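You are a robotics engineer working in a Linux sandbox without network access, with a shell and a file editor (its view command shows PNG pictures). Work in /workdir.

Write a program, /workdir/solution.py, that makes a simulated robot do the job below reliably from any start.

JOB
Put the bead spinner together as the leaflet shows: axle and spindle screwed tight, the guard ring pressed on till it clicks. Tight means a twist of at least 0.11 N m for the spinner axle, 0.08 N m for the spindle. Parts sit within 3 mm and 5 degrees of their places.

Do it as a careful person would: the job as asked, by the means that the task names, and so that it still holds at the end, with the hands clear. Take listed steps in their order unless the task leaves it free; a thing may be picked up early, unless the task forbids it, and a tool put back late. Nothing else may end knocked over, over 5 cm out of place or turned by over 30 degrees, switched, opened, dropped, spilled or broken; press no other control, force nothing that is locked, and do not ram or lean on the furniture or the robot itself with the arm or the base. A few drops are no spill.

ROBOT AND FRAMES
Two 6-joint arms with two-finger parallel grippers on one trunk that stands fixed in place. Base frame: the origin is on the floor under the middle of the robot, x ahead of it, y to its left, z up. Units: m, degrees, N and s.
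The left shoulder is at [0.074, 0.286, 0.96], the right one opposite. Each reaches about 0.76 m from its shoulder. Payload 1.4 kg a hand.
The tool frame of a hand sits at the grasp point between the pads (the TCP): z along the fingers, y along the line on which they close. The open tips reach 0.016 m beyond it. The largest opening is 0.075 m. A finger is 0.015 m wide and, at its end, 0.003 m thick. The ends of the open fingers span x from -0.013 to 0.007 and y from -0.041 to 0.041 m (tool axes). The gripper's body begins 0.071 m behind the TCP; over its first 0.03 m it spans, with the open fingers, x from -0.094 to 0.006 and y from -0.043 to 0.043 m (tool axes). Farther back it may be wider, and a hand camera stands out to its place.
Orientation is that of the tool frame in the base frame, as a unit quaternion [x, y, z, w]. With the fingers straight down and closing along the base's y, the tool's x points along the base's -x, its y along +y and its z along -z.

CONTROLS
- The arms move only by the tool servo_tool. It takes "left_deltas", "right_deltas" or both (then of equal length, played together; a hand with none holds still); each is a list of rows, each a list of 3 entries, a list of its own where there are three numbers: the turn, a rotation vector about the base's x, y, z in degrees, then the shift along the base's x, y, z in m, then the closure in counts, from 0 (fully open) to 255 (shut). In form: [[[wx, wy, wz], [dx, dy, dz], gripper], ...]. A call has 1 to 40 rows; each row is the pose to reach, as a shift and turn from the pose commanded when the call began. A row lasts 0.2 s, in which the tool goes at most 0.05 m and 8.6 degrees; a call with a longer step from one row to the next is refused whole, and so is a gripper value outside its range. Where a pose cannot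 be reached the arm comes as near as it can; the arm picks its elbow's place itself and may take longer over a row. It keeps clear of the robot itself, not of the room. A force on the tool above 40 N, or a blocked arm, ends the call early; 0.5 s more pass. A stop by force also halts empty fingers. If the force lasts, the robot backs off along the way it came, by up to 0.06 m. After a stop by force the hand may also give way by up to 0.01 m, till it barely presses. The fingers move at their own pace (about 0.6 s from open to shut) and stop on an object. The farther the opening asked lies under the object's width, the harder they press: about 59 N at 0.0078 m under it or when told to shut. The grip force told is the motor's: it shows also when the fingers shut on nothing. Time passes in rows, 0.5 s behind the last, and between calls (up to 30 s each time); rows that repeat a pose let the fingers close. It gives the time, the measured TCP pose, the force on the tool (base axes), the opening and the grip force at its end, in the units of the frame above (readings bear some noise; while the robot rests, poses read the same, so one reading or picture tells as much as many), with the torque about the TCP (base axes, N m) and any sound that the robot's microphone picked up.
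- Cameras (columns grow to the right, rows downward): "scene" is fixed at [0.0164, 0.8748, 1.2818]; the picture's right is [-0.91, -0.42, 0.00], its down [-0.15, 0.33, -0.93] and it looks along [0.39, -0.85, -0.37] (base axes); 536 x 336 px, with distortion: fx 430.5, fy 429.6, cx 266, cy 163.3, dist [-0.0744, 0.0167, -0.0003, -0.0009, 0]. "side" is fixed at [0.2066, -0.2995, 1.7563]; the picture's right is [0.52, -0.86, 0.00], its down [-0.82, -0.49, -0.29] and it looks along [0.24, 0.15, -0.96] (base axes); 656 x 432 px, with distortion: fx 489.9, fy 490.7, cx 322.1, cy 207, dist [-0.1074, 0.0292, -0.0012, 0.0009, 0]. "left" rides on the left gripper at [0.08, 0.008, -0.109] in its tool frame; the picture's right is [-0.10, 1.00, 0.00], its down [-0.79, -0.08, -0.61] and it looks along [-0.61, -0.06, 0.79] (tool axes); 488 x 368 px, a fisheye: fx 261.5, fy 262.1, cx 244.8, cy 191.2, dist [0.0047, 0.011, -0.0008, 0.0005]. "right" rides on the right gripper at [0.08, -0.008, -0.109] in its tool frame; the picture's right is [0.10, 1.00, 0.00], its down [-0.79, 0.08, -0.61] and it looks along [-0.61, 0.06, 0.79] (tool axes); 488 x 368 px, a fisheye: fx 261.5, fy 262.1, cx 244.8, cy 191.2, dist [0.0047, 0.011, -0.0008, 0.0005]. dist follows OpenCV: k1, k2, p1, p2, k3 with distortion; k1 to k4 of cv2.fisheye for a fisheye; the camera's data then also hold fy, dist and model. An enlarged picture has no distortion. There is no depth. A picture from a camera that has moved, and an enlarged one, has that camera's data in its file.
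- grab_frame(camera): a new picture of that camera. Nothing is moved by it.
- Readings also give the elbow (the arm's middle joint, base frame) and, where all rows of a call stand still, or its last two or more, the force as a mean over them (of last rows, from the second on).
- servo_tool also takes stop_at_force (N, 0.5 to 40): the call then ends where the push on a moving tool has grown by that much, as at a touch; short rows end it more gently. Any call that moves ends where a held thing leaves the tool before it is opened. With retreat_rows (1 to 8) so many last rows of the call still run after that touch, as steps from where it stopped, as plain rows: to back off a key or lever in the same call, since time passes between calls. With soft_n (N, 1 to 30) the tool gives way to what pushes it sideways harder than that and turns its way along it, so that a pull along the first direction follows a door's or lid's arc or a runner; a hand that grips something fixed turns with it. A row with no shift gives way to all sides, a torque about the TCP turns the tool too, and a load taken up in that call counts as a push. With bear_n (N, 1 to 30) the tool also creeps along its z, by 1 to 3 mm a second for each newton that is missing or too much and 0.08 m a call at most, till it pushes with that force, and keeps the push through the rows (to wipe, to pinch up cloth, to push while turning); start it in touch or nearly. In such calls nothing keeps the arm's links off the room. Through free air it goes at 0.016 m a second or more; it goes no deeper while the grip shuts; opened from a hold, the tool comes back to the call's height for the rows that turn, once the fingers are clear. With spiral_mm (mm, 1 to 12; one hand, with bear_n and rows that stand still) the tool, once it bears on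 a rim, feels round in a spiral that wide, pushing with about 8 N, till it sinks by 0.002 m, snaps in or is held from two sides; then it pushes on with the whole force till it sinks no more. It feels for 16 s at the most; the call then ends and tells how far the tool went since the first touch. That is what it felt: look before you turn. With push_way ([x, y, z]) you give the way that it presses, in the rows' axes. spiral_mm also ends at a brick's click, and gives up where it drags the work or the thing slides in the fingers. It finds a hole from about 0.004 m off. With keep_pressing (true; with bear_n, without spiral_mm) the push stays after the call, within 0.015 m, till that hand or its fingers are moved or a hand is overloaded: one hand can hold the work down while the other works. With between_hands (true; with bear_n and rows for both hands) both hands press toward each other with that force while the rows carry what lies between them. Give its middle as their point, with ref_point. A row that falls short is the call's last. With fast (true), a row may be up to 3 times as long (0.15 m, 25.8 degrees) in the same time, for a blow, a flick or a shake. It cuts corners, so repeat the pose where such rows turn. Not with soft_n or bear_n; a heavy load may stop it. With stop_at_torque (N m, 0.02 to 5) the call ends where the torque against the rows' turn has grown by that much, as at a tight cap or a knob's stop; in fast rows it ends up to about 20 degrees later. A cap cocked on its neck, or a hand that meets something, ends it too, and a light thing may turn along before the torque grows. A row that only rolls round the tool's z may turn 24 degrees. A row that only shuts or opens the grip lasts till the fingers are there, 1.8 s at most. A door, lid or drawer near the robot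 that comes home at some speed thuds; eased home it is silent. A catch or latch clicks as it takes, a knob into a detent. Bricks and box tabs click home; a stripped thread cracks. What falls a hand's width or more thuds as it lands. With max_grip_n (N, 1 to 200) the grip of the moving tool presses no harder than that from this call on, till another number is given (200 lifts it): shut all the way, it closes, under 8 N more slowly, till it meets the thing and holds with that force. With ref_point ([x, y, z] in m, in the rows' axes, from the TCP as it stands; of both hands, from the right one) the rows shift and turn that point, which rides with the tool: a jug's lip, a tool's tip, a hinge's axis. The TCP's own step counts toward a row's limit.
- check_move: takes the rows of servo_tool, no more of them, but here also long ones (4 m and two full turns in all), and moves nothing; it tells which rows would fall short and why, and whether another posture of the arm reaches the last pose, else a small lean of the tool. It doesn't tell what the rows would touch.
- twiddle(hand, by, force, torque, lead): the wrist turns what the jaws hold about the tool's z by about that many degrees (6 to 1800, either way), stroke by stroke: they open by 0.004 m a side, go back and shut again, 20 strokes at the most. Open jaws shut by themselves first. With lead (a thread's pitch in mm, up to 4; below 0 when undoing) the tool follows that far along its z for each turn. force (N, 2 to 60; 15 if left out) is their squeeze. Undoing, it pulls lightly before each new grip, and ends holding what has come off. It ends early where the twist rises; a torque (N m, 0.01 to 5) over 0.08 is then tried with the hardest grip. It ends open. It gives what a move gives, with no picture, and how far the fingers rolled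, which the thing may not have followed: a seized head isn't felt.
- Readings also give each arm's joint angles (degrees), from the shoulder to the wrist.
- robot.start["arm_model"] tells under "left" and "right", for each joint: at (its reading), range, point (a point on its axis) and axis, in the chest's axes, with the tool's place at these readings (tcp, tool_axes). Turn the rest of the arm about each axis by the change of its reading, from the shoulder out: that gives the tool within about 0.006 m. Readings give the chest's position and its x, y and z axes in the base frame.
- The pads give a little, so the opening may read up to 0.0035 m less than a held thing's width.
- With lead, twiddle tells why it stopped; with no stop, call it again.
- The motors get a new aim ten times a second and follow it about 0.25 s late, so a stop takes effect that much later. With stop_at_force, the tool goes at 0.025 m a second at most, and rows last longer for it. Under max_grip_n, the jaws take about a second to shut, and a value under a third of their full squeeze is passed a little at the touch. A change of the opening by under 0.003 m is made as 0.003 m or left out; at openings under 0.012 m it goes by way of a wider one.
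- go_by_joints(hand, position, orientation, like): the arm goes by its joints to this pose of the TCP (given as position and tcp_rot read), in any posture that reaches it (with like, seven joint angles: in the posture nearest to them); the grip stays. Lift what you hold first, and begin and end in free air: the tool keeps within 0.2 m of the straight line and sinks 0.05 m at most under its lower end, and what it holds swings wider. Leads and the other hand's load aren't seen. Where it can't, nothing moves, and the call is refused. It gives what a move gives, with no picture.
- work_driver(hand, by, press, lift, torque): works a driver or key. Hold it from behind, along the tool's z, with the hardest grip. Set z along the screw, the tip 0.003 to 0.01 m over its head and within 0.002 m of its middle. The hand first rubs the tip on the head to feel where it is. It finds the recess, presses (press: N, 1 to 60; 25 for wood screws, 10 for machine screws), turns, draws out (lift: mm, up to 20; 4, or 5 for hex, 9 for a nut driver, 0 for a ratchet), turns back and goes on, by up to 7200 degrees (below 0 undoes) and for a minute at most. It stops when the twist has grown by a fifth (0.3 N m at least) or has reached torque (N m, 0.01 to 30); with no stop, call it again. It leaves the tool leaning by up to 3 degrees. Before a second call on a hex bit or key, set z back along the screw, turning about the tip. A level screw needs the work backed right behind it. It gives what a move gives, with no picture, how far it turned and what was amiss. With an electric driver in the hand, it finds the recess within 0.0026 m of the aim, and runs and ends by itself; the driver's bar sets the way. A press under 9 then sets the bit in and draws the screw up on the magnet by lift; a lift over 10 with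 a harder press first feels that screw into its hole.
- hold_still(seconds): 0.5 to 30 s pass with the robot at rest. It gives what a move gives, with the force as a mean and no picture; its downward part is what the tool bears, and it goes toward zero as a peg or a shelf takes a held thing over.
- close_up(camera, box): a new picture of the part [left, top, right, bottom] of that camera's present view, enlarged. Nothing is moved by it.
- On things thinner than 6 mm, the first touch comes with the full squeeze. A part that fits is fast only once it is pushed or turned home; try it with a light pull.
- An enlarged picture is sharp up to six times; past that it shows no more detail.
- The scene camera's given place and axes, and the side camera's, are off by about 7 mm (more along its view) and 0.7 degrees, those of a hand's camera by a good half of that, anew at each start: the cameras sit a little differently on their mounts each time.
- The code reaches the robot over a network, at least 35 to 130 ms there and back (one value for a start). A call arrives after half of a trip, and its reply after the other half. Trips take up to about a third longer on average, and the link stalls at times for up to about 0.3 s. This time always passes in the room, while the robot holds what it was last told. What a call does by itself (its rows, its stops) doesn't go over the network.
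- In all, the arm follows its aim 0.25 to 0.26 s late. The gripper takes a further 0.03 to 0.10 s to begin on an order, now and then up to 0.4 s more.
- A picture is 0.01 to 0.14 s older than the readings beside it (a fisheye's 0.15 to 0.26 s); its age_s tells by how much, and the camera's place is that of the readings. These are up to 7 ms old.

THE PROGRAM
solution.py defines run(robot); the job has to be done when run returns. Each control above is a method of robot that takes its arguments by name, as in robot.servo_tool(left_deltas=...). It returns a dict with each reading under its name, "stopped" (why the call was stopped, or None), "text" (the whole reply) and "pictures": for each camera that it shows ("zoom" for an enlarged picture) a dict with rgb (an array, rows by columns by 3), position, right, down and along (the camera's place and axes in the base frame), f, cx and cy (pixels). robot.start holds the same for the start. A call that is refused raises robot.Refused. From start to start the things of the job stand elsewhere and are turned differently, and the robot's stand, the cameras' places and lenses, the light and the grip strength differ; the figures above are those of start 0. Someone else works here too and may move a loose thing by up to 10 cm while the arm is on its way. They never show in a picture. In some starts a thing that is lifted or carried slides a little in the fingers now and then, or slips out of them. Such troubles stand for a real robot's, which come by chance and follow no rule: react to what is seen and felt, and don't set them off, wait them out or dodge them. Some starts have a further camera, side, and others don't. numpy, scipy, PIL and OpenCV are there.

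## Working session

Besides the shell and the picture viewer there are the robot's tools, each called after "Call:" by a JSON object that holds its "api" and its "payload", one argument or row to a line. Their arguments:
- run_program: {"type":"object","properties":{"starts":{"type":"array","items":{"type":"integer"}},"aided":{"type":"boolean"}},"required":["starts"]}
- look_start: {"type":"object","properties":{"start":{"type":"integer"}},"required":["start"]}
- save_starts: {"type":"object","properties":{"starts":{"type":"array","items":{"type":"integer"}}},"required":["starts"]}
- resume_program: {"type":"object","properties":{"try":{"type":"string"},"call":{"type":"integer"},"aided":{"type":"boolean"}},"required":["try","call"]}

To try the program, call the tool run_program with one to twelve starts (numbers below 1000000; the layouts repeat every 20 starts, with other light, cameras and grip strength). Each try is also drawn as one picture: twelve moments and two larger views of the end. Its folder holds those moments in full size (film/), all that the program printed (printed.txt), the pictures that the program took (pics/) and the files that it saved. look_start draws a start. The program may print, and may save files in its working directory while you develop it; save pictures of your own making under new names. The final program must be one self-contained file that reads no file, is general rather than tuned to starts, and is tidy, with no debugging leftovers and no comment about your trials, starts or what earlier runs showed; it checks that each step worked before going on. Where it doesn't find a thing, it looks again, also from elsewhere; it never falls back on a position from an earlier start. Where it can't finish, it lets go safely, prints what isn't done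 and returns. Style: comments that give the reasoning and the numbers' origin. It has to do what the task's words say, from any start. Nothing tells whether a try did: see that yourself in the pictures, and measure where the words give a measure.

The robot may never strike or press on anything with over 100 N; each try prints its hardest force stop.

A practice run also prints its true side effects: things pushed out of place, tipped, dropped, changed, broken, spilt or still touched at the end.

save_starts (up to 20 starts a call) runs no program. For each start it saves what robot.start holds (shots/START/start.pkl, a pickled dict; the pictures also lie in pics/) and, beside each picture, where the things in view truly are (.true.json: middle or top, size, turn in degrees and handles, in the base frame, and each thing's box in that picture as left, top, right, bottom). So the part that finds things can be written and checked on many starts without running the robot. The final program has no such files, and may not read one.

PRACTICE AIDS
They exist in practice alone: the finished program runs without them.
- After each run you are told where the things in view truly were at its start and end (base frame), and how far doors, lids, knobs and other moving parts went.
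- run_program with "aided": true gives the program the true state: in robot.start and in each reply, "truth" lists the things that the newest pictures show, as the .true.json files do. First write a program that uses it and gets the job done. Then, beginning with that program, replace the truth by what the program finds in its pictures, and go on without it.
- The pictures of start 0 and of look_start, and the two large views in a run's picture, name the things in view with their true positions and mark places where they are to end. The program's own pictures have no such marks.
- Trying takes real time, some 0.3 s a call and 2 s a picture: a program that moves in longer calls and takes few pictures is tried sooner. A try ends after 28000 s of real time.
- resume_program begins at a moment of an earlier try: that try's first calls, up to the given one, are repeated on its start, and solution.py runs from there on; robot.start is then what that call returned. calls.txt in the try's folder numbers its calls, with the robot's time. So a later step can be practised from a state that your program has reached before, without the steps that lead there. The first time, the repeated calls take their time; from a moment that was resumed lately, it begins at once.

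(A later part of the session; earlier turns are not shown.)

```bash
cd /workdir && cat src/f_bench.py src/c_parts.py
```

```text
# ---------------------------------------------------------------- the kit, and ways to hold it

def grip(point, lean, pad):
    """A part's pose in the tool frame when that point of the pads lies on this point of the part
    (both in mm) and the fingers lean so far from the part's axis."""
    return inv(pose(np.array(point) * MM, leaning(0, lean)) @ pose(-np.array(pad) * MM))


def across(height, width):
    """A hold on a lying part, as its width and grips: across it at this height, leaning either way."""
    return width, [pose(r=rot(Z, roll)) @ grip((0, 0, height), lean, (0, 0, 12))
                   for lean in range(50, 140, 10) for roll in (0, 180)]


def endwise(height, width, over):
    """A hold on a lying part that needs no room beside it: the tips pinch the two faces that lie about
    this height, so far over its axis."""
    return width, [inv(pose(np.array([-over, 0, height]) * MM, np.c_[way * Y, way * Z, X]) @ pose(-TIP * Z))
                   for way in (1, -1)]


class Part:
    """A part of the kit, with its seat in the foot's frame, the ways (tilt, level) in which it may
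    rest, its width in the grips in which it can be put in, and its slot in the rack; all in mm."""

    def __init__(self, name, shape, seat, rests, width, grips, holds=(), slot=None):
        self.name, self.shape, self.seat = name, shape, np.array(seat) * MM
        self.rests = [resting(shape, *rest) for rest in rests]
        self.width, self.grips = width * MM, grips
        self.opening = min(self.width + 18 * MM, 0.052)
        self.slot = slot and np.array(slot) * MM
        self.bulk, self.standoff = shape.surface(4 * MM)[0], 0.055
        # How to take it when it lies and has to be laid anew, with the fingers clear of the rest of it.
        self.holds = [(wide * MM, [held for held in some if not any(
            in_gripper(carry(held, shape.surface(1.5 * MM)[0]) + slip * X, (wide + 5) * MM, 1 * MM).any()
            for slip in (-4 * MM, 4 * MM))]) for wide, some in holds]
        self.place = None              # its pose while it is loose and in no hand, if that is known
        self.mounted, self.proud = False, 0.0
        self.threaded, self.fast = False, False        # fast: it can no longer be lifted off
        self.base = None               # the part to measure its place from, if not the foot


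def kit():
    """The parts in the leaflet's order. Levels: 15 on the rack, 20.5 on the foot."""
    def bearing(name, seat, slot):
        # On the bare table only the very ends of the fingers can take it.
        return Part(name, BEARING, (-23, 0, seat), [(0, 0), (0, 15), (0, 25)], 22,
                    [grip((0, 0, 3.5), lean, (1, 0, 11)) for lean in (0, 10, 20, 30, 40)]
                    + [grip((0, 0, 5), lean, (2, 0, 14)) for lean in (0, 15, 30)], slot=(slot, 0, 25))

    # A lying axle only just balances on its collar; once moved, it tips onto its shaft.
    axle = Part("axle", AXLE, (-23, 0, 12), [(105, 0), (90, 0), (105, 20.5), (0, 12)], 7,
                [grip((0, 0, 40), lean, (0, 0, 9)) for lean in (25, 35, 45, 55)],
                [across(14.4, 26), across(36, 7.7), endwise(14.2, 12, 7.1)])
    # The sleeve is taken high up, for its pedestal in the rack is as wide as it is.
    sleeve = Part("sleeve", SLEEVE, (-23, 0, 41), [(0, 0), (0, 25), (90, 0), (90, 20.5)], 14,
                  [grip((0, 0, 12.5), lean, (1, 0, 11)) for lean in (0, 10, 20, 30, 40)]
                  + [grip((0, 0, 8), 68, (0, 0, 12))], [across(8, 14), endwise(8, 16, -2)], (-48, 0, 25))
    bowl = Part("bowl", BOWL, (-23, 0, 34), [(0, 0)], 34,
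                [grip((0, 0, 40), lean, (0, 0, 8)) for lean in (5, 15, 25, 35, 45)])
    ring = Part("guard ring", RING, (-23, 0, 62), [(0, 0)], 3.6,
                [grip((0, side * 37.7, 15.5), lean, (3.5, 0, 17.5))
                 for side in (1, -1) for lean in (5, 15, 25, 35, 45)])
    # The spindle lies on the table, so it is taken across and ends up in level fingers.
    spindle = Part("spindle", SPINDLE, (-23, 0, 82), [(97, 0), (97, 20.5)], 12.8,
                   [grip((0, 0, 50), lean, (0, 0, 11.5)) for lean in (70, 73, 76)],
                   [across(48, 13), across(12, 24), across(60, 12.3)])
    spindle.base, axle.threaded, spindle.threaded = ring, True, True
    needle = Part("needle", NEEDLE, (63, 0, 5), [(90, 0), (90, 20.5), (0, 4)], 12,
                  [grip((0, 0, 38), lean, (0, 0, 11)) for lean in (15, 30, 45, 55)]
                  + [grip((0, 0, 38), 57, (-2, 0, 13.5))], [across(25, 12)], (81, 0, 4))
    # The fingers must pass the hook, whichever way it points.
    needle.bulk = np.vstack([needle.bulk, STEM] + [HOOK[::4] @ rot(Z, a) for a in range(0, 360, 20)])
    needle.opening, needle.standoff = 0.056, 0.085
    return (axle, bearing("first bearing", 34, -90), sleeve, bearing("second bearing", 57, -6), bowl,
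            ring, spindle, needle)


# ---------------------------------------------------------------- choosing poses

@functools.cache
def gripper(opening):
    """Points on the fingers, the gripper's body, the wrist and the camera, in the tool frame."""
    plate = np.array([(x, y, z) for z in np.linspace(FINGER_Z[0], TIP, 17)
                      for sweep_x in [np.interp(z, FINGER_Z, FINGER_SWEEP)]
                      for x in np.linspace(sweep_x, FINGER_EDGE, int((FINGER_EDGE - sweep_x) / 0.006) + 2)
                      for y in (0, np.interp(z, FINGER_Z, FINGER_BACK))]) + opening / 2 * Y
    solids = [((-0.094, -0.045, -0.14), (0.006, 0.045, -0.066)),
              ((-0.08, -0.035, -0.2), (-0.01, 0.035, -0.14)),
              ((0.006, -0.022, -0.124), (0.094, 0.022, -0.094))]
    return np.vstack([plate, plate * [1, -1, 1]] + [box(*np.array(s), 0.012) for s in solids])


def all_round(place, turns=range(-180, 180, 10)):
    """A part's pose, turned about the part's own axis."""
    return [place @ pose(r=rot(Z, turn)) for turn in turns]


class Space:
    """What is in the way, as a cloud of points, and how hard the hand is to push down there."""

    # The front of the robot's own platform, with the margin that the robot keeps from it.
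    PLATFORM = box(np.array([0.16, -0.44, 0.72]), np.array([0.175, 0.44, 0.84]), 8 * MM)
    FAR = 0.03

    def __init__(self, clouds, push, shunned):
        self.tree, self.push, self.shunned = cKDTree(np.vstack([self.PLATFORM, *clouds])), push, shunned

    def distance(self, points):
        return min(self.FAR, self.tree.query(points, distance_upper_bound=self.FAR)[0].min())

    def clearance(self, tool, opening):
        """How far the hand stays from things and from the table, which the tips may come near."""
        points = gripper(round(opening, 3))
        placed = carry(tool, points)
        over_table = (placed[:, 2] - TABLE + 3 * MM * (points[:, 2] > 0.008)).min()
        return over_table if over_table < 4 * MM else min(over_table, self.distance(placed))

    def cost(self, side, tool, opening, rise=0.0):
        """What speaks against a pose and the way up from it: joints near their limits, things near
        the hand, a soft arm, and earlier failures. Points are about 4 mm apart, so anything nearer may be touching."""
        room = joint_room(side, tool)
        if room > 2 and rise:
            room = min(room, joint_room(side, raised(tool, rise)) + 3)
        gap = self.clearance(tool, opening) if room > 2 else 0
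        if gap < 4 * MM:
            return np.inf
        # An aim more than about 0.125 m ahead of the tool counts as a blocked arm.
        q = joints_for(side, tool)
        ahead = np.linalg.norm((chain(side, q + lead(side, q, -self.push * Z, PAD))[0] - tool)[:3, 3])
        failures = sum(side == arm and np.linalg.norm(difference(tool, there) / np.repeat([0.1, 25], 3)) < 1
                       for arm, there in self.shunned)
        return (np.exp((2 - room) / 10) + 1.5 * np.exp((4 * MM - gap) / (5 * MM)) + (ahead / 0.075) ** 3
                + 0.4 * failures)

    def ways(self, side, places, held, opening, rise=0.0):
        """(cost, tool pose) for a part in one grip at each of these places."""
        return [(self.cost(side, place @ inv(held), opening, rise), place @ inv(held)) for place in places]

    def longest_stroke(self, sides, place, grips, opening, most, rise=0.055, apart_from=None):
        """The best clockwise stroke about a standing part: (cost, side, first tool pose, degrees).
        Another hand's pose may be given; the arms then need 65 degrees between their headings."""
        strokes = []
        for side, held in itertools.product(sides, grips):
            costs, tools = zip(*self.ways(side, all_round(pose(place[:3, 3])), held, opening, rise))
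            if apart_from is not None:
                costs = [cost if ARM_SIGN[side] * (bearing_of(tool[:3, 2]) - bearing_of(apart_from[:3, 2])) > 65
                         else np.inf for cost, tool in zip(costs, tools)]
            for first, steps in itertools.product(range(len(costs)), range(3, most // 10 + 1)):
                if steps <= first:
                    strokes.append((max(costs[first - steps:first + 1]) + 1.2 * most / (10 * steps),
                                    side, tools[first], 10 * steps))
        return cheapest(strokes, "no arm has room to turn it" if apart_from is None else None)


def cheapest(options, lack=None):
    """The option whose first entry, its cost, is least; Trouble or None if none is possible."""
    best = min(options, key=lambda option: option[0], default=[np.inf])
    if np.isfinite(best[0]):
        return best
    if lack:
        raise Trouble(lack)


def lookouts(side, point, turn, distance):
    """Tool poses from which a point shows in the half of the picture that the fingers leave free,
    the steepest first."""
    axes = [leaning(bearing_of(point - ARM_BASE[side]) + turn, lean) for lean in range(0, 60, 5)]
    tools = [pose(point - r @ ([0.08, 0, -0.109] + distance * rot(Y, -19) @ Z), r) for r in axes]
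    return [tool for tool in tools if joint_room(side, tool) > 5 and tool[0, 3] > 0.2]


PARKED = {"left": pose([0.22, 0.42, 0.98], leaning(30, 0)),
          "right": pose([0.22, -0.42, 0.98], leaning(-30, 0))}
OTHER = {"left": "right", "right": "left"}
ACROSS = range(-30, 40, 10)       # how far the fingers may be tipped across a lying part


# ---------------------------------------------------------------- the parts

# Sizes in mm, as measured in enlarged pictures of the parts.
GREY, BRASS, DARK, PALE = "grey", "brass", "dark wood", "pale wood"
FOOT = Block((162, 116, 20.5), DARK, [(-23, 7.25, BRASS), (63, 6.5, None)])
NEEDLE_HOLE = np.array([63, 0, 20.5]) * MM
RACK = Block((216, 44, 15), PALE)
PEG = Lathe([(0, 0, GREY), (4, 0, GREY), (4, 30, GREY), (0, 30, GREY)])
PEGS = np.array([-90, -48, -6]) * MM
AXLE = Lathe([(0, 0, GREY), (2.5, 0, GREY), (3, 0.6, GREY), (3, 8.5, BRASS), (11.5, 8.5, BRASS),
              (13, 9.4, BRASS), (13, 17.6, BRASS), (12, 19.8, BRASS), (6, 19.8, BRASS),
              (6, 22, BRASS), (3.85, 22, GREY), (3.85, 51.8, GREY), (2.3, 54.2, GREY), (0, 54.2, GREY)])
SPINDLE = Lathe([(0, 0, DARK), (11.4, 0, DARK), (12, 0.6, DARK), (12, 19.8, DARK), (7, 30.2, DARK),
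                 (5.9, 67.8, DARK), (3.9, 72, DARK), (0, 72, DARK)])
BEARING = Lathe([(4.2, 0, GREY), (10.4, 0, GREY), (11, 0.6, GREY), (11, 6.4, GREY), (10.4, 7, GREY),
                 (9.36, 7, "red"), (5.93, 7, GREY), (4.2, 7, GREY)])
SLEEVE = Lathe([(4.2, 0, GREY), (7, 0, GREY), (7, 16, GREY), (4.7, 16, GREY), (4.2, 15.5, GREY)])
BOWL = Lathe([(r, z, PALE) for r, z in ((0, 0), (34, 0), (44.8, 5.3), (48.7, 13.3), (50, 17), (50, 33.8),
                                        (49.2, 34.6), (46.6, 34.6), (45.8, 33.8), (45.8, 20), (30, 8),
                                        (17, 8), (17, 46.8), (15.3, 48.5))]
             + [(2.9, 48.5, GREY), (2.9, 58.4, GREY), (2.3, 59, GREY), (0, 59, GREY)])
RING = Lathe([(r, z, "teal") for r, z in ((50.5, 0), (53.5, 0), (53.5, 8.9), (52.2, 10.4), (39.5, 12),
                                          (39.5, 23.9), (35.9, 23.9), (35.9, 6.2), (50.5, 6.6))])
NEEDLE = Lathe([(r, z, "purple") for r, z in ((0, 0), (5, 0), (6, 1.6), (6, 44.4), (3.1, 50.5), (0, 50.5))])
# The needle's wire rises from the handle and bends toward +x through three eighths of a circle.
STEM = np.arange(51, 91.5)[:, None] * Z * MM
HOOK = np.array([(11.2, 0, 91.4) - 11.2 * rot(Y, a) @ X for a in range(5, 136, 5)]) * MM


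class Fingers:
    """The outline of both fingertips as their own camera sees it, in the tool frame."""

    # From the back of one finger over its end to the swept edge of its pad; y from the pad.
    CORNERS = np.array([(7, 13.05, -30), (7, 6.44, -14), (7, 3.99, 0), (7, 2.38, 9), (7, 1.16, 15.3),
                        (7, 0, 15.3), (-5.3, 0, 15.3), (-12.76, 0, 8), (-22.63, 0, -5),
                        (-30.63, 0, -18)]) * MM
    middle, size = np.zeros(3), 0.09

    def __init__(self, opening):
        self.opening = opening

    def outline(self, eye, step):
        pieces = []
        for side in (1, -1):
            corners = (self.CORNERS + self.opening / 2 * Y) * [1, side, 1]
            for a, b in zip(corners, corners[1:]):
                pieces.append((*line(a, b, side * unit(np.cross(b - a, eye - a)), step), GREY))
        return joined(pieces)
```

```bash
cd /workdir && cat src/g_handling.py
```

```text
# ---------------------------------------------------------------- taking and bringing things

class Bench:
    """The two hands, what they know of the things before them, and how they handle them."""

    def __init__(self, robot):
        self.calibration = Calibration()
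        self.hands = {side: Hand(robot, side, self.calibration) for side in ARM_BASE}
        self.parts = kit()
        self.axle, *self.stack, self.bowl, self.ring, self.spindle, self.needle = self.parts
        self.rack, self.surveys = None, 0
        self.shunned = []              # (side, tool pose) at which the present step has gone wrong
        self.clutter, self.front, self.left = np.zeros((0, 3)), 0.0, 0.0

    # -- what is where

    @property
    def foot(self):
        return self.calibration.foot

    def seat(self, part):
        return self.foot @ pose(part.seat)

    def place(self, part):
        return raised(self.seat(part), part.proud) if part.mounted else part.place

    def holder(self, part):
        return next((hand for hand in self.hands.values() if hand.part is part), None)

    def fixtures(self):
        foot = [(FOOT, self.foot)] if self.surveys else []
        if self.rack is None:
            return foot
        return foot + [(RACK, self.rack)] + [(PEG, self.rack @ pose(x * X)) for x in PEGS]

    def placed(self, but):
        return [part for part in self.parts if part is not but and self.place(part) is not None]

    def things(self, but=None):
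        """(shape, pose) of all that is known to stand or lie about."""
        return self.fixtures() + [(part.shape, self.place(part)) for part in self.placed(but)]

    def space(self, but=None, more=(), push=0):
        return Space([self.clutter, *more]
                     + [carry(place, shape.surface(4 * MM)[0]) for shape, place in self.fixtures()]
                     + [carry(self.place(part), part.bulk) for part in self.placed(but)], push, self.shunned)

    def covers(self, hand, shapes, near, but=None):
        """What may hide these shapes at a point from a hand's camera."""
        things = self.things(but) + ([(hand.part.shape, hand.tool @ hand.held)] if hand.part else [])
        return [(shape, place) for shape, place in things if shape not in shapes
                and np.linalg.norm(carry(place, shape.middle) - near) < shape.size / 2 + 0.09]

    # -- getting about

    def travel(self, hand, target):
        """Take the lowest way on which the hand, and the part in it, stay clear of everything."""
        side, start, other = hand.side, hand.meant, self.hands[OTHER[hand.side]]
        space = self.space(more=[carry(other.tool, gripper(round(other.opening, 3)))])

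        def gap(tool):
            bulk = carry(tool @ hand.held, hand.part.bulk) if hand.part else tool[None, :3, 3]
            return min(space.clearance(tool, hand.opening), space.distance(bulk), bulk[:, 2].min() - TABLE)

        ends = [joints_for(side, start), joints_for(side, target)]
        if ends[1] is None:
            raise Trouble(f"the {side} arm cannot reach there")
        enough, ways = min(0.02, 0.8 * gap(start), 0.8 * gap(target)), []
        for lift in (None, 0, 0.03, 0.06, 0.1, 0.15, 0.21):
            over = [overhead(side, t, max(start[2, 3], target[2, 3]) + lift)
                    for t in (start, target) if lift is not None]
            path = sweep(side, [ends[0], *over, ends[1]])
            ways.append((-min(gap(t) for a, b in zip([start] + path, path)
                              for t in straight(a, b, 0.02, 5)), path))
            if -ways[-1][0] >= enough:
                break
        hand.follow(cheapest(ways)[1])

    def park(self, hand):
        if np.linalg.norm((hand.meant - PARKED[hand.side])[:3, 3]) > 0.04:
            self.travel(hand, PARKED[hand.side])

    def use(self, side):
        """That hand, with the other one out of its way."""
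        self.park(self.hands[OTHER[side]])
        return self.hands[side]

    # -- looking

    def sight(self, hand):
        """Fit the foot in the whole view, which tells where the hand really is."""
        view, calibration = hand.picture(), self.calibration
        if not hand.part:
            hand.find_mount(view.lens)
            view.mount = hand.mount

        def fit_foot():
            return Fit(view, FOOT, self.foot, calibration.foot_spread(hand),
                       self.covers(hand, [FOOT], self.foot[:3, 3]))

        def other_places():
            if self.surveys:
                yield self.foot
            found = search([view], FOOT, [resting(FOOT)], rise=8 * MM)
            if found and found.merit > 0.5:
                # What is built on it hides the marks that tell the foot's ends apart.
                flipped = self.axle.mounted and found.pose[:3, 0] @ self.foot[:3, 0] < 0
                yield found.pose @ pose(r=rot(Z, 180 * flipped))

        # A foot that has slid along one of its sides still fits by half, so any doubt is followed up.
        fit = fit_foot() if self.surveys else None
        for place in other_places() if fit is None or fit.support < 0.8 else ():
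            before = calibration.state.copy(), calibration.cov.copy()
            calibration.foot_is_near(place)
            anew = fit_foot()
            if anew.count > 40 and anew.support > max(0.6, fit.support + 0.1 if fit else 0):
                fit, self.surveys = anew, max(1, self.surveys)
            else:
                calibration.state, calibration.cov = before
        seen = fit is not None and fit.support > 0.55 and fit.count > 25
        if seen:
            calibration.observe(hand, fit)
        return view, seen

    def look(self, hand, shape, place, doubt, but=None, detail=None):
        """Fit a shape in an enlarged picture of where it should be, or of one point of it."""
        middle = carry(place, shape.middle) if detail is None else detail
        size = 0.65 * shape.size if detail is None else 0.05
        view = hand.picture(middle, size + 2 * np.sqrt(doubt.diagonal()[:3].max()))
        own = [member for member, _ in shape.members] if isinstance(shape, Stack) else [shape]
        return Fit(view, shape, place, doubt, self.covers(hand, own, middle, but))

    def hand_over(self, point, unlike=()):
        """Bring a hand's camera over a point, as steeply as there is room for and from another side
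        than these earlier tool poses, and give that hand."""
        space = self.space()
        _, side, tool = cheapest(
            [(space.cost(side, tool, WIDEST) + angle(tool[:3, 2], -Z) / 30, side, tool)
             for side in self.hands for turn in range(-75, 76, 25) for tool in lookouts(side, point, turn, 0.22)
             if all(angle(tool[:3, 1], earlier[:3, 1]) > 45 for earlier in unlike)], "no camera gets near enough")
        self.travel(self.use(side), tool)
        return self.hands[side]

    def inspect(self, part, hand=None):
        """See from close by just how a loose part rests. One that lies may have tipped, which hardly
        shows from square to its axis, so a close call gets a look from another side."""
        shape, lies, tools, scores = part.shape, part.place[2, 2] < 0.9, [], 0
        rests = [rest for rest in part.rests
                 if (rest[2, 2] < 0.9) == lies and self.may_rest(shape, at_rest(shape, rest, part.place))]
        while rests and len(tools) < 3:
            middle = carry(part.place, shape.middle)
            hand = hand if hand and not tools else self.hand_over(middle, tools)
            tools.append(hand.meant)
            view = hand.picture(middle, shape.size)
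            fits = [Fit(view, shape, place, rest_spread(shape, place, 7 * MM, 2 * MM))
                    for rest in rests for place in [at_rest(shape, rest, part.place)]]
            scores = scores + np.array([fit.support for fit in fits])
            best = scores.argmax()
            if scores[best] < 0.33 * len(tools):
                break
            part.place = at_rest(shape, rests[best], fits[best].pose)
            if np.sum(scores > scores[best] - 0.15) == 1 or len(tools) == 3:
                return
        self.lose(part)

    def survey(self):
        """Look over the table with both hands, from other places each time, and find everything."""
        for x, y, heading in ((0.34, 0.06, -25), (0.33, -0.04, -45), (0.34, 0.18, -10), (0.42, 0.04, -30)):
            if not self.surveys:
                self.travel(self.use("left"), pose([x, y, 1.02], leaning(heading, 20)))
                self.sight(self.hands["left"])
        if not self.surveys:
            raise Trouble("the foot is not to be seen")
        views, change = [], (0, -20, 15)[(self.surveys - 1) % 3]
        self.surveys += 1
        for side, hand in self.hands.items():
            outward = -ARM_SIGN[side]
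            for back, aside, turn in ((0.02, 0, -25), (0.06, 0.07, 35), (0.06, 0.18, 0)):
                point = self.foot[:3, 3] + [-back, outward * aside, 0]
                for tool in lookouts(side, point, outward * (turn + change), 0.33)[:1]:
                    self.travel(self.use(side), tool)
                    views.append((self.sight(hand)[0], self.foot))
        # Each view stands right against the foot as that was reckoned at the time.
        for view, foot_then in views:
            if np.linalg.norm(difference(foot_then, self.foot)[:3]) < 0.02:
                view.tool = self.foot @ inv(foot_then) @ view.tool
        self.find_all([view for view, _ in views])

    def may_rest(self, shape, place):
        """Whether there is something under a part: the table, or else the foot or the rack."""
        lifted = carry(place, shape.surface(CELL)[0])[:, 2].min() > TABLE + 2 * MM
        outside = min((abs(carry(inv(at) @ place, shape.middle)) - board.half)[:2].max()
                      for board, at in self.fixtures() if isinstance(board, Block))
        return outside < 0.01 if lifted else outside > -0.01

    def find_all(self, views):
        """Find the rack and the loose parts, the big ones first: what is found is not taken twice."""
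        loose = [part for part in self.parts if not part.mounted and not self.holder(part)]
        self.rack = None
        for part in loose:
            part.place = None
        fit = search(views, RACK, [resting(RACK)], self.things())
        if fit and fit.merit > 0.5:
            self.rack = squared(RACK, fit.pose)
            if self.rack[0, 0] < 0:                    # the needle's end is the far one
                self.rack = self.rack @ pose(r=rot(Z, 180))
        for part in sorted(loose, key=lambda part: (part.slot is not None, part.seat[2])):
            fit = self.find_in_rack(views, part) or search(views, part.shape, part.rests, [
                (shape, place) for shape, place in self.things() if isinstance(shape, Lathe)], self.may_rest)
            # The real things have merits over 0.6, unless small and half hidden; other wood gets 0.5.
            if fit and fit.merit > (0.58 if part in (self.bowl, self.ring) else 0.42):
                part.place = settled(part.shape, part.rests, fit.pose)
        self.clutter, self.front, self.left = clutter(views, self.things())

    def find_in_rack(self, views, part):
        if self.rack is not None and part.slot is not None:
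            place = pose(carry(self.rack, part.slot))
            fits = [Fit(view, part.shape, place, rest_spread(part.shape, place, 3 * MM, 1.5 * MM),
                        [(RACK, self.rack)]) for view in views]
            for fit in fits:
                fit.merit = fit.support * ramp(fit.count, 6, 14)
            best = sorted(fits, key=lambda fit: fit.merit)[-2:]
            return best[1] if best[0].merit > 0.3 else None

    # -- taking

    def approach(self, side, part, tool, opening, alone=True):
        """Come down to a pose at a part, looking at it on the way. Gives the hand and the part's pose."""
        hand, place = self.use(side) if alone else self.hands[side], self.place(part)
        relative = inv(place) @ tool
        rocking = spread(0, [3, 3, 0], lever=0.035 * Z) if part.base else 0
        hand.open(opening)
        self.travel(hand, raised(tool, part.standoff))
        doubts = 7 * MM, 3 * MM
        # The wide foot tells its distance much better than the axle that stands on it.
        if part is self.axle and part.mounted and self.sight(hand)[1]:
            place, doubts = self.place(part), (2 * MM, 2 * MM)
        for height, doubt in zip((part.standoff, 0.02), doubts):
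            hand.settle(raised(place @ relative, height), 2 * MM)
            fit = self.look(hand, part.shape, place, rest_spread(part.shape, place, doubt, doubt / 2.5) + rocking, part)
            if fit.support < 0.25 or fit.surprise > 5:
                self.lose(part)
            middle = carry(fit.pose, part.shape.middle)
            place = (shifted(place, middle - carry(place, part.shape.middle)) if place[2, 2] > 0.9
                     else squared(part.shape, fit.pose))
        hand.settle(place @ relative, 1.2 * MM, 6 * MM)
        return hand, place

    @staticmethod
    def lose(part):
        part.place, part.mounted = None, part.mounted and part.fast
        raise Trouble(f"the {part.name} is not where it should be")

    def take(self, part, side, tool, held, width, opening):
        hand, _ = self.approach(side, part, tool, opening)
        hand.shut(30)
        miss = (hand.meant - hand.tool)[:3, 3]
        if miss[2] > 3.5 * MM:
            raise Trouble(f"the fingers may have taken what the {part.name} rests on as well")
        part.place, part.mounted = None, False
        if not hand.holds(width):
            raise Trouble(f"the fingers missed the {part.name}")
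        hand.part, hand.held_support = part, None
        hand.held = shifted(held, miss @ hand.tool[:3, :3] * [1, 0, 1])      # the pads centre it
        hand.go(raised(hand.tool, 0.035), 6 * MM)
        return hand

    def check_grip(self, hand):
        """See how the part sits in the fingers now. It may have slid, or swung between the pads."""
        def fit_near(place, slide, sway):
            return self.look(hand, hand.part.shape, place, spread(
                [slide, 0.7 * MM, slide], [1.5, sway, 1.5], hand.tool[:3, :3], place[:3, 3] - carry(hand.tool, PAD)))

        if not hand.is_holding:
            raise Trouble(f"the {hand.part.name} has slipped out of the fingers")
        fit = fit_near(hand.tool @ hand.held, *((1 * MM, 1.2) if hand.held_support else (2 * MM, 3)))
        if fit.support < 0.75 * (hand.held_support or 0.85) or fit.surprise > 3:
            anew = fit_near(fit_near(hand.tool @ hand.held, 6 * MM, 20).pose, 2 * MM, 3)
            fit = anew if anew.support > fit.support else fit
        if fit.support < 0.35:
            raise Trouble(f"the {hand.part.name} is not as it should be in the fingers")
        hand.held, hand.held_support = inv(fit.view.tool) @ fit.pose, fit.support

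    def let_go(self, hand, opening, height):
        hand.open(opening)
        hand.part = None
        hand.go(raised(hand.tool, height), 0.012)

    def ways_to_fetch(self, part, grips=None, goals=None):
        """A function that gives the cheapest (cost, side, tool pose, grip), if any, in which to take
        the part from a place and bring it to one of the goals, which are poses on the foot."""
        space = self.space(part)
        goals = [self.foot @ goal for goal in goals or all_round(pose(part.seat + 5 * MM * Z))]
        ends = [(cheapest(space.ways(side, goals, held, part.opening, 0.08)), side, held)
                for side in self.hands for held in grips or part.grips]

        def way(place):
            places = all_round(place) if place[2, 2] > 0.9 else all_round(place, ACROSS)
            return cheapest([(cost + end[0], side, tool, held) for end, side, held in ends if end
                             for cost, tool in space.ways(side, places, held, part.opening, part.standoff)])

        return way

    def lay_ready(self, part, way):
        """See to it that there is a way to fetch a loose part, by laying it anew if need be."""
        if part.place[2, 2] < 0.9:
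            self.inspect(part)
        for _ in range(3):
            if way(part.place):
                return
            self.lay_anew(part, lambda place: (way(place) or [np.inf])[0])
        raise Trouble(f"no arm can take the {part.name} as it has to be put in")

    def fetch(self, part, *how):
        way = self.ways_to_fetch(part, *how)
        self.lay_ready(part, way)
        return self.take(part, *way(part.place)[1:], part.width, part.opening)

    # -- laying down

    def free_places(self, part, near, rests):
        """Ways for a part to rest on the table, well clear of all else and of the edges."""
        spots = plan_grid(0.02).reshape(-1, 3)
        room = self.space(part).tree.query(spots + 0.01 * Z)[0] - part.shape.size / 2
        free = ((room > 8 * MM) & (spots[:, 0] > max(0.25, self.front + 0.04))
                & (spots[:, 0] < min(0.48, self.foot[0, 3] + 0.04)) & (spots[:, 1] < self.left - 0.05))
        merit = 6 * np.minimum(room, 0.03) - np.linalg.norm((spots - near)[:, :2], axis=1)
        chosen = []
        for spot in spots[free][np.argsort(-merit[free])]:
            if len(chosen) < 5 and all(np.linalg.norm(spot - other) > 0.05 for other in chosen):
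                chosen.append(spot)
        return [pose(spot * [1, 1, 0], rot(Z, heading)) @ rest
                for spot in chosen for rest in rests for heading in range(0, 360, 15)]

    def lay_anew(self, part, later):
        """Take a lying part and lay it where the cost of what comes later is least. Where it lies
        close to something, its other holds are tried, and then all with the fingers less open."""
        space, places = self.space(part), self.free_places(part, part.place[:3, 3], part.rests[:1])
        afters = [later(place) + 2 * np.linalg.norm((place - part.place)[:3, 3]) for place in places]
        for spare, (width, grips) in itertools.product((14, 6), part.holds if part.place[2, 2] < 0.9 else ()):
            opening = width + spare * MM
            takes = [(*way, side, held) for side in self.hands for held in grips for way in [
                cheapest(space.ways(side, all_round(part.place, ACROSS), held, opening, part.standoff))] if way]
            best = cheapest([(cost + space.cost(side, place @ inv(held), opening, 0.04) + 2 * after, side, tool, held, place)
                             for place, after in zip(places, afters) if np.isfinite(after)
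                             for cost, tool, side, held in takes])
            if best:
                return self.lay_down(self.take(part, *best[1:4], width, opening), best[4])
        raise Trouble(f"no arm has room at the {part.name}")

    def lay_down(self, hand, place):
        part = hand.part
        self.travel(hand, raised(place @ inv(hand.held), 0.035))
        tool = place @ inv(hand.held)
        hand.settle(raised(tool, 8 * MM), 2 * MM)
        hand.lower(raised(tool, -2 * MM), 1, PAD)
        self.let_go(hand, min(hand.opening + 20 * MM, WIDEST), part.standoff)
        part.place = place
        self.inspect(part, hand)

    def put_aside(self, hand):
        """Lay or stand what the hand holds on a free place. The fingertips may reach below it."""
        part, space = hand.part, self.space()
        rests = [raised(rest, 4 * MM) for rest in (part.rests[0], resting(part.shape))]
        self.lay_down(hand, cheapest(
            [(space.cost(hand.side, place @ inv(hand.held), hand.opening + 20 * MM, part.standoff), place)
             for place in self.free_places(part, hand.tool[:3, 3], rests)], "no place to lay it down")[1])

    # -- putting in

    def best_turn(self, hand, goals, rise):
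        """How the held part is turned at the best of these poses on the foot."""
        self.check_grip(hand)
        ways = self.space().ways(hand.side, [self.foot @ goal for goal in goals], hand.held, hand.part.opening, rise)
        return (cheapest(ways, f"the hand has no room to put the {hand.part.name} in")[1] @ hand.held)[:3, :3]

    def put_in(self, hand, turn, mark, mouth, depths, heights):
        """Bring the held part over a point on the foot, turned so, and lower it till it has gone in.

        The mark is what the camera steers by, as (shape, pose on the foot). The part's lower end
        goes in at the mouth, and must then sink to each of the depths in turn. The looks are taken
        from these heights above the mouth."""
        part, (shape, on_foot) = hand.part, mark
        entry = inv(on_foot) @ pose(mouth)

        def over(height, aside=0):
            return pose(carry(place, entry[:3, 3]) + height * Z + aside, turn) @ inv(hand.held)

        place = self.foot @ on_foot
        self.travel(hand, over(heights[0]))
        # In level fingers the camera loses sight of the foot, and the arm sags in another way.
        doubt = spread(1.3 * MM, 0.5) if self.sight(hand)[1] else spread(4 * MM, 1.2)
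        if np.linalg.norm((self.foot @ on_foot - place)[:3, 3]) > 0.02:
            raise Trouble("the foot has been moved")
        place, seen = self.foot @ on_foot, False
        ahead = unit((hand.tool[:3, 2] - hand.tool[:3, 0]) * [1, 1, 0])
        # A picture tells the distance worst, so misses are tried nearer and farther first.
        for along, across in ((0, 0), (1.4, 0), (-1.4, 0), (2.8, 0), (-2.8, 0), (0.7, 1.2), (-0.7, -1.2),
                              (0.7, -1.2), (-0.7, 1.2)):
            for height in heights:
                self.check_grip(hand)
                hand.settle(over(height))
                fit = self.look(hand, shape, place, doubt,
                                detail=carry(place, entry[:3, 3]) if shape is FOOT else None)
                if fit.support > (0.55 if shape is FOOT else 0.38) + 0.2 * (fit.surprise > 4):
                    place, seen, doubt = fit.pose, True, spread(1 * MM, 0.5)
            if not seen:
                raise Trouble(f"the place for the {part.name} is not to be seen")
            heights, aside = heights[-1:], (along * ahead + across * np.cross(Z, ahead)) * MM
            hand.settle(over(2.5 * MM, aside), 0.6 * MM, 0.01)
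            for depth in depths:
                hand.lower(over(-depth, aside), 1.5, hand.held[:3, 3])
                if (hand.tool @ hand.held - place @ entry)[2, 3] > -0.6 * depth:
                    break
            else:
                return
            hand.queue([hand.meant])
            hand.go(over(5 * MM, aside), 3 * MM)
        raise Trouble(f"the {part.name} does not go in")

    def confirm(self, hand, part, proud):
        """See that a part which was let go sits so far above its seat."""
        part.mounted, part.proud = True, proud
        limit = 4.5 * MM if self.sight(hand)[1] else 9 * MM
        place = self.place(part)
        if part.base:
            # The bowl rocks on its bearings, and with it all that it carries.
            base = self.place(part.base)
            fit = self.look(hand, part.base.shape, base, spread(limit, [2, 2, 0.01]), part.base)
            if fit.support > 0.5 and fit.count > 120:
                place, limit = fit.pose @ inv(base) @ place, 4.5 * MM
        fit = self.look(hand, part.shape, place, spread(limit / 2, [0.8, 0.8, 0.01]), part)
        if fit.support < 0.25:
            self.lose(part)
        # A screw that stays standing has caught: turning sets it right, and lifting takes the work along.
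        part.fast |= part.threaded
        # One that is caught on its way stands too high; to the sides, the picture is less sure.
        off = carry(fit.pose, part.bulk[:, 2:] * Z) - carry(place, part.bulk[:, 2:] * Z)
        if not part.fast and np.linalg.norm(off * [0.5, 0.5, 1], axis=1).max() > limit:
            part.mounted, part.place = False, squared(part.shape, fit.pose)
            raise Trouble(f"the {part.name} does not sit as it should")
```

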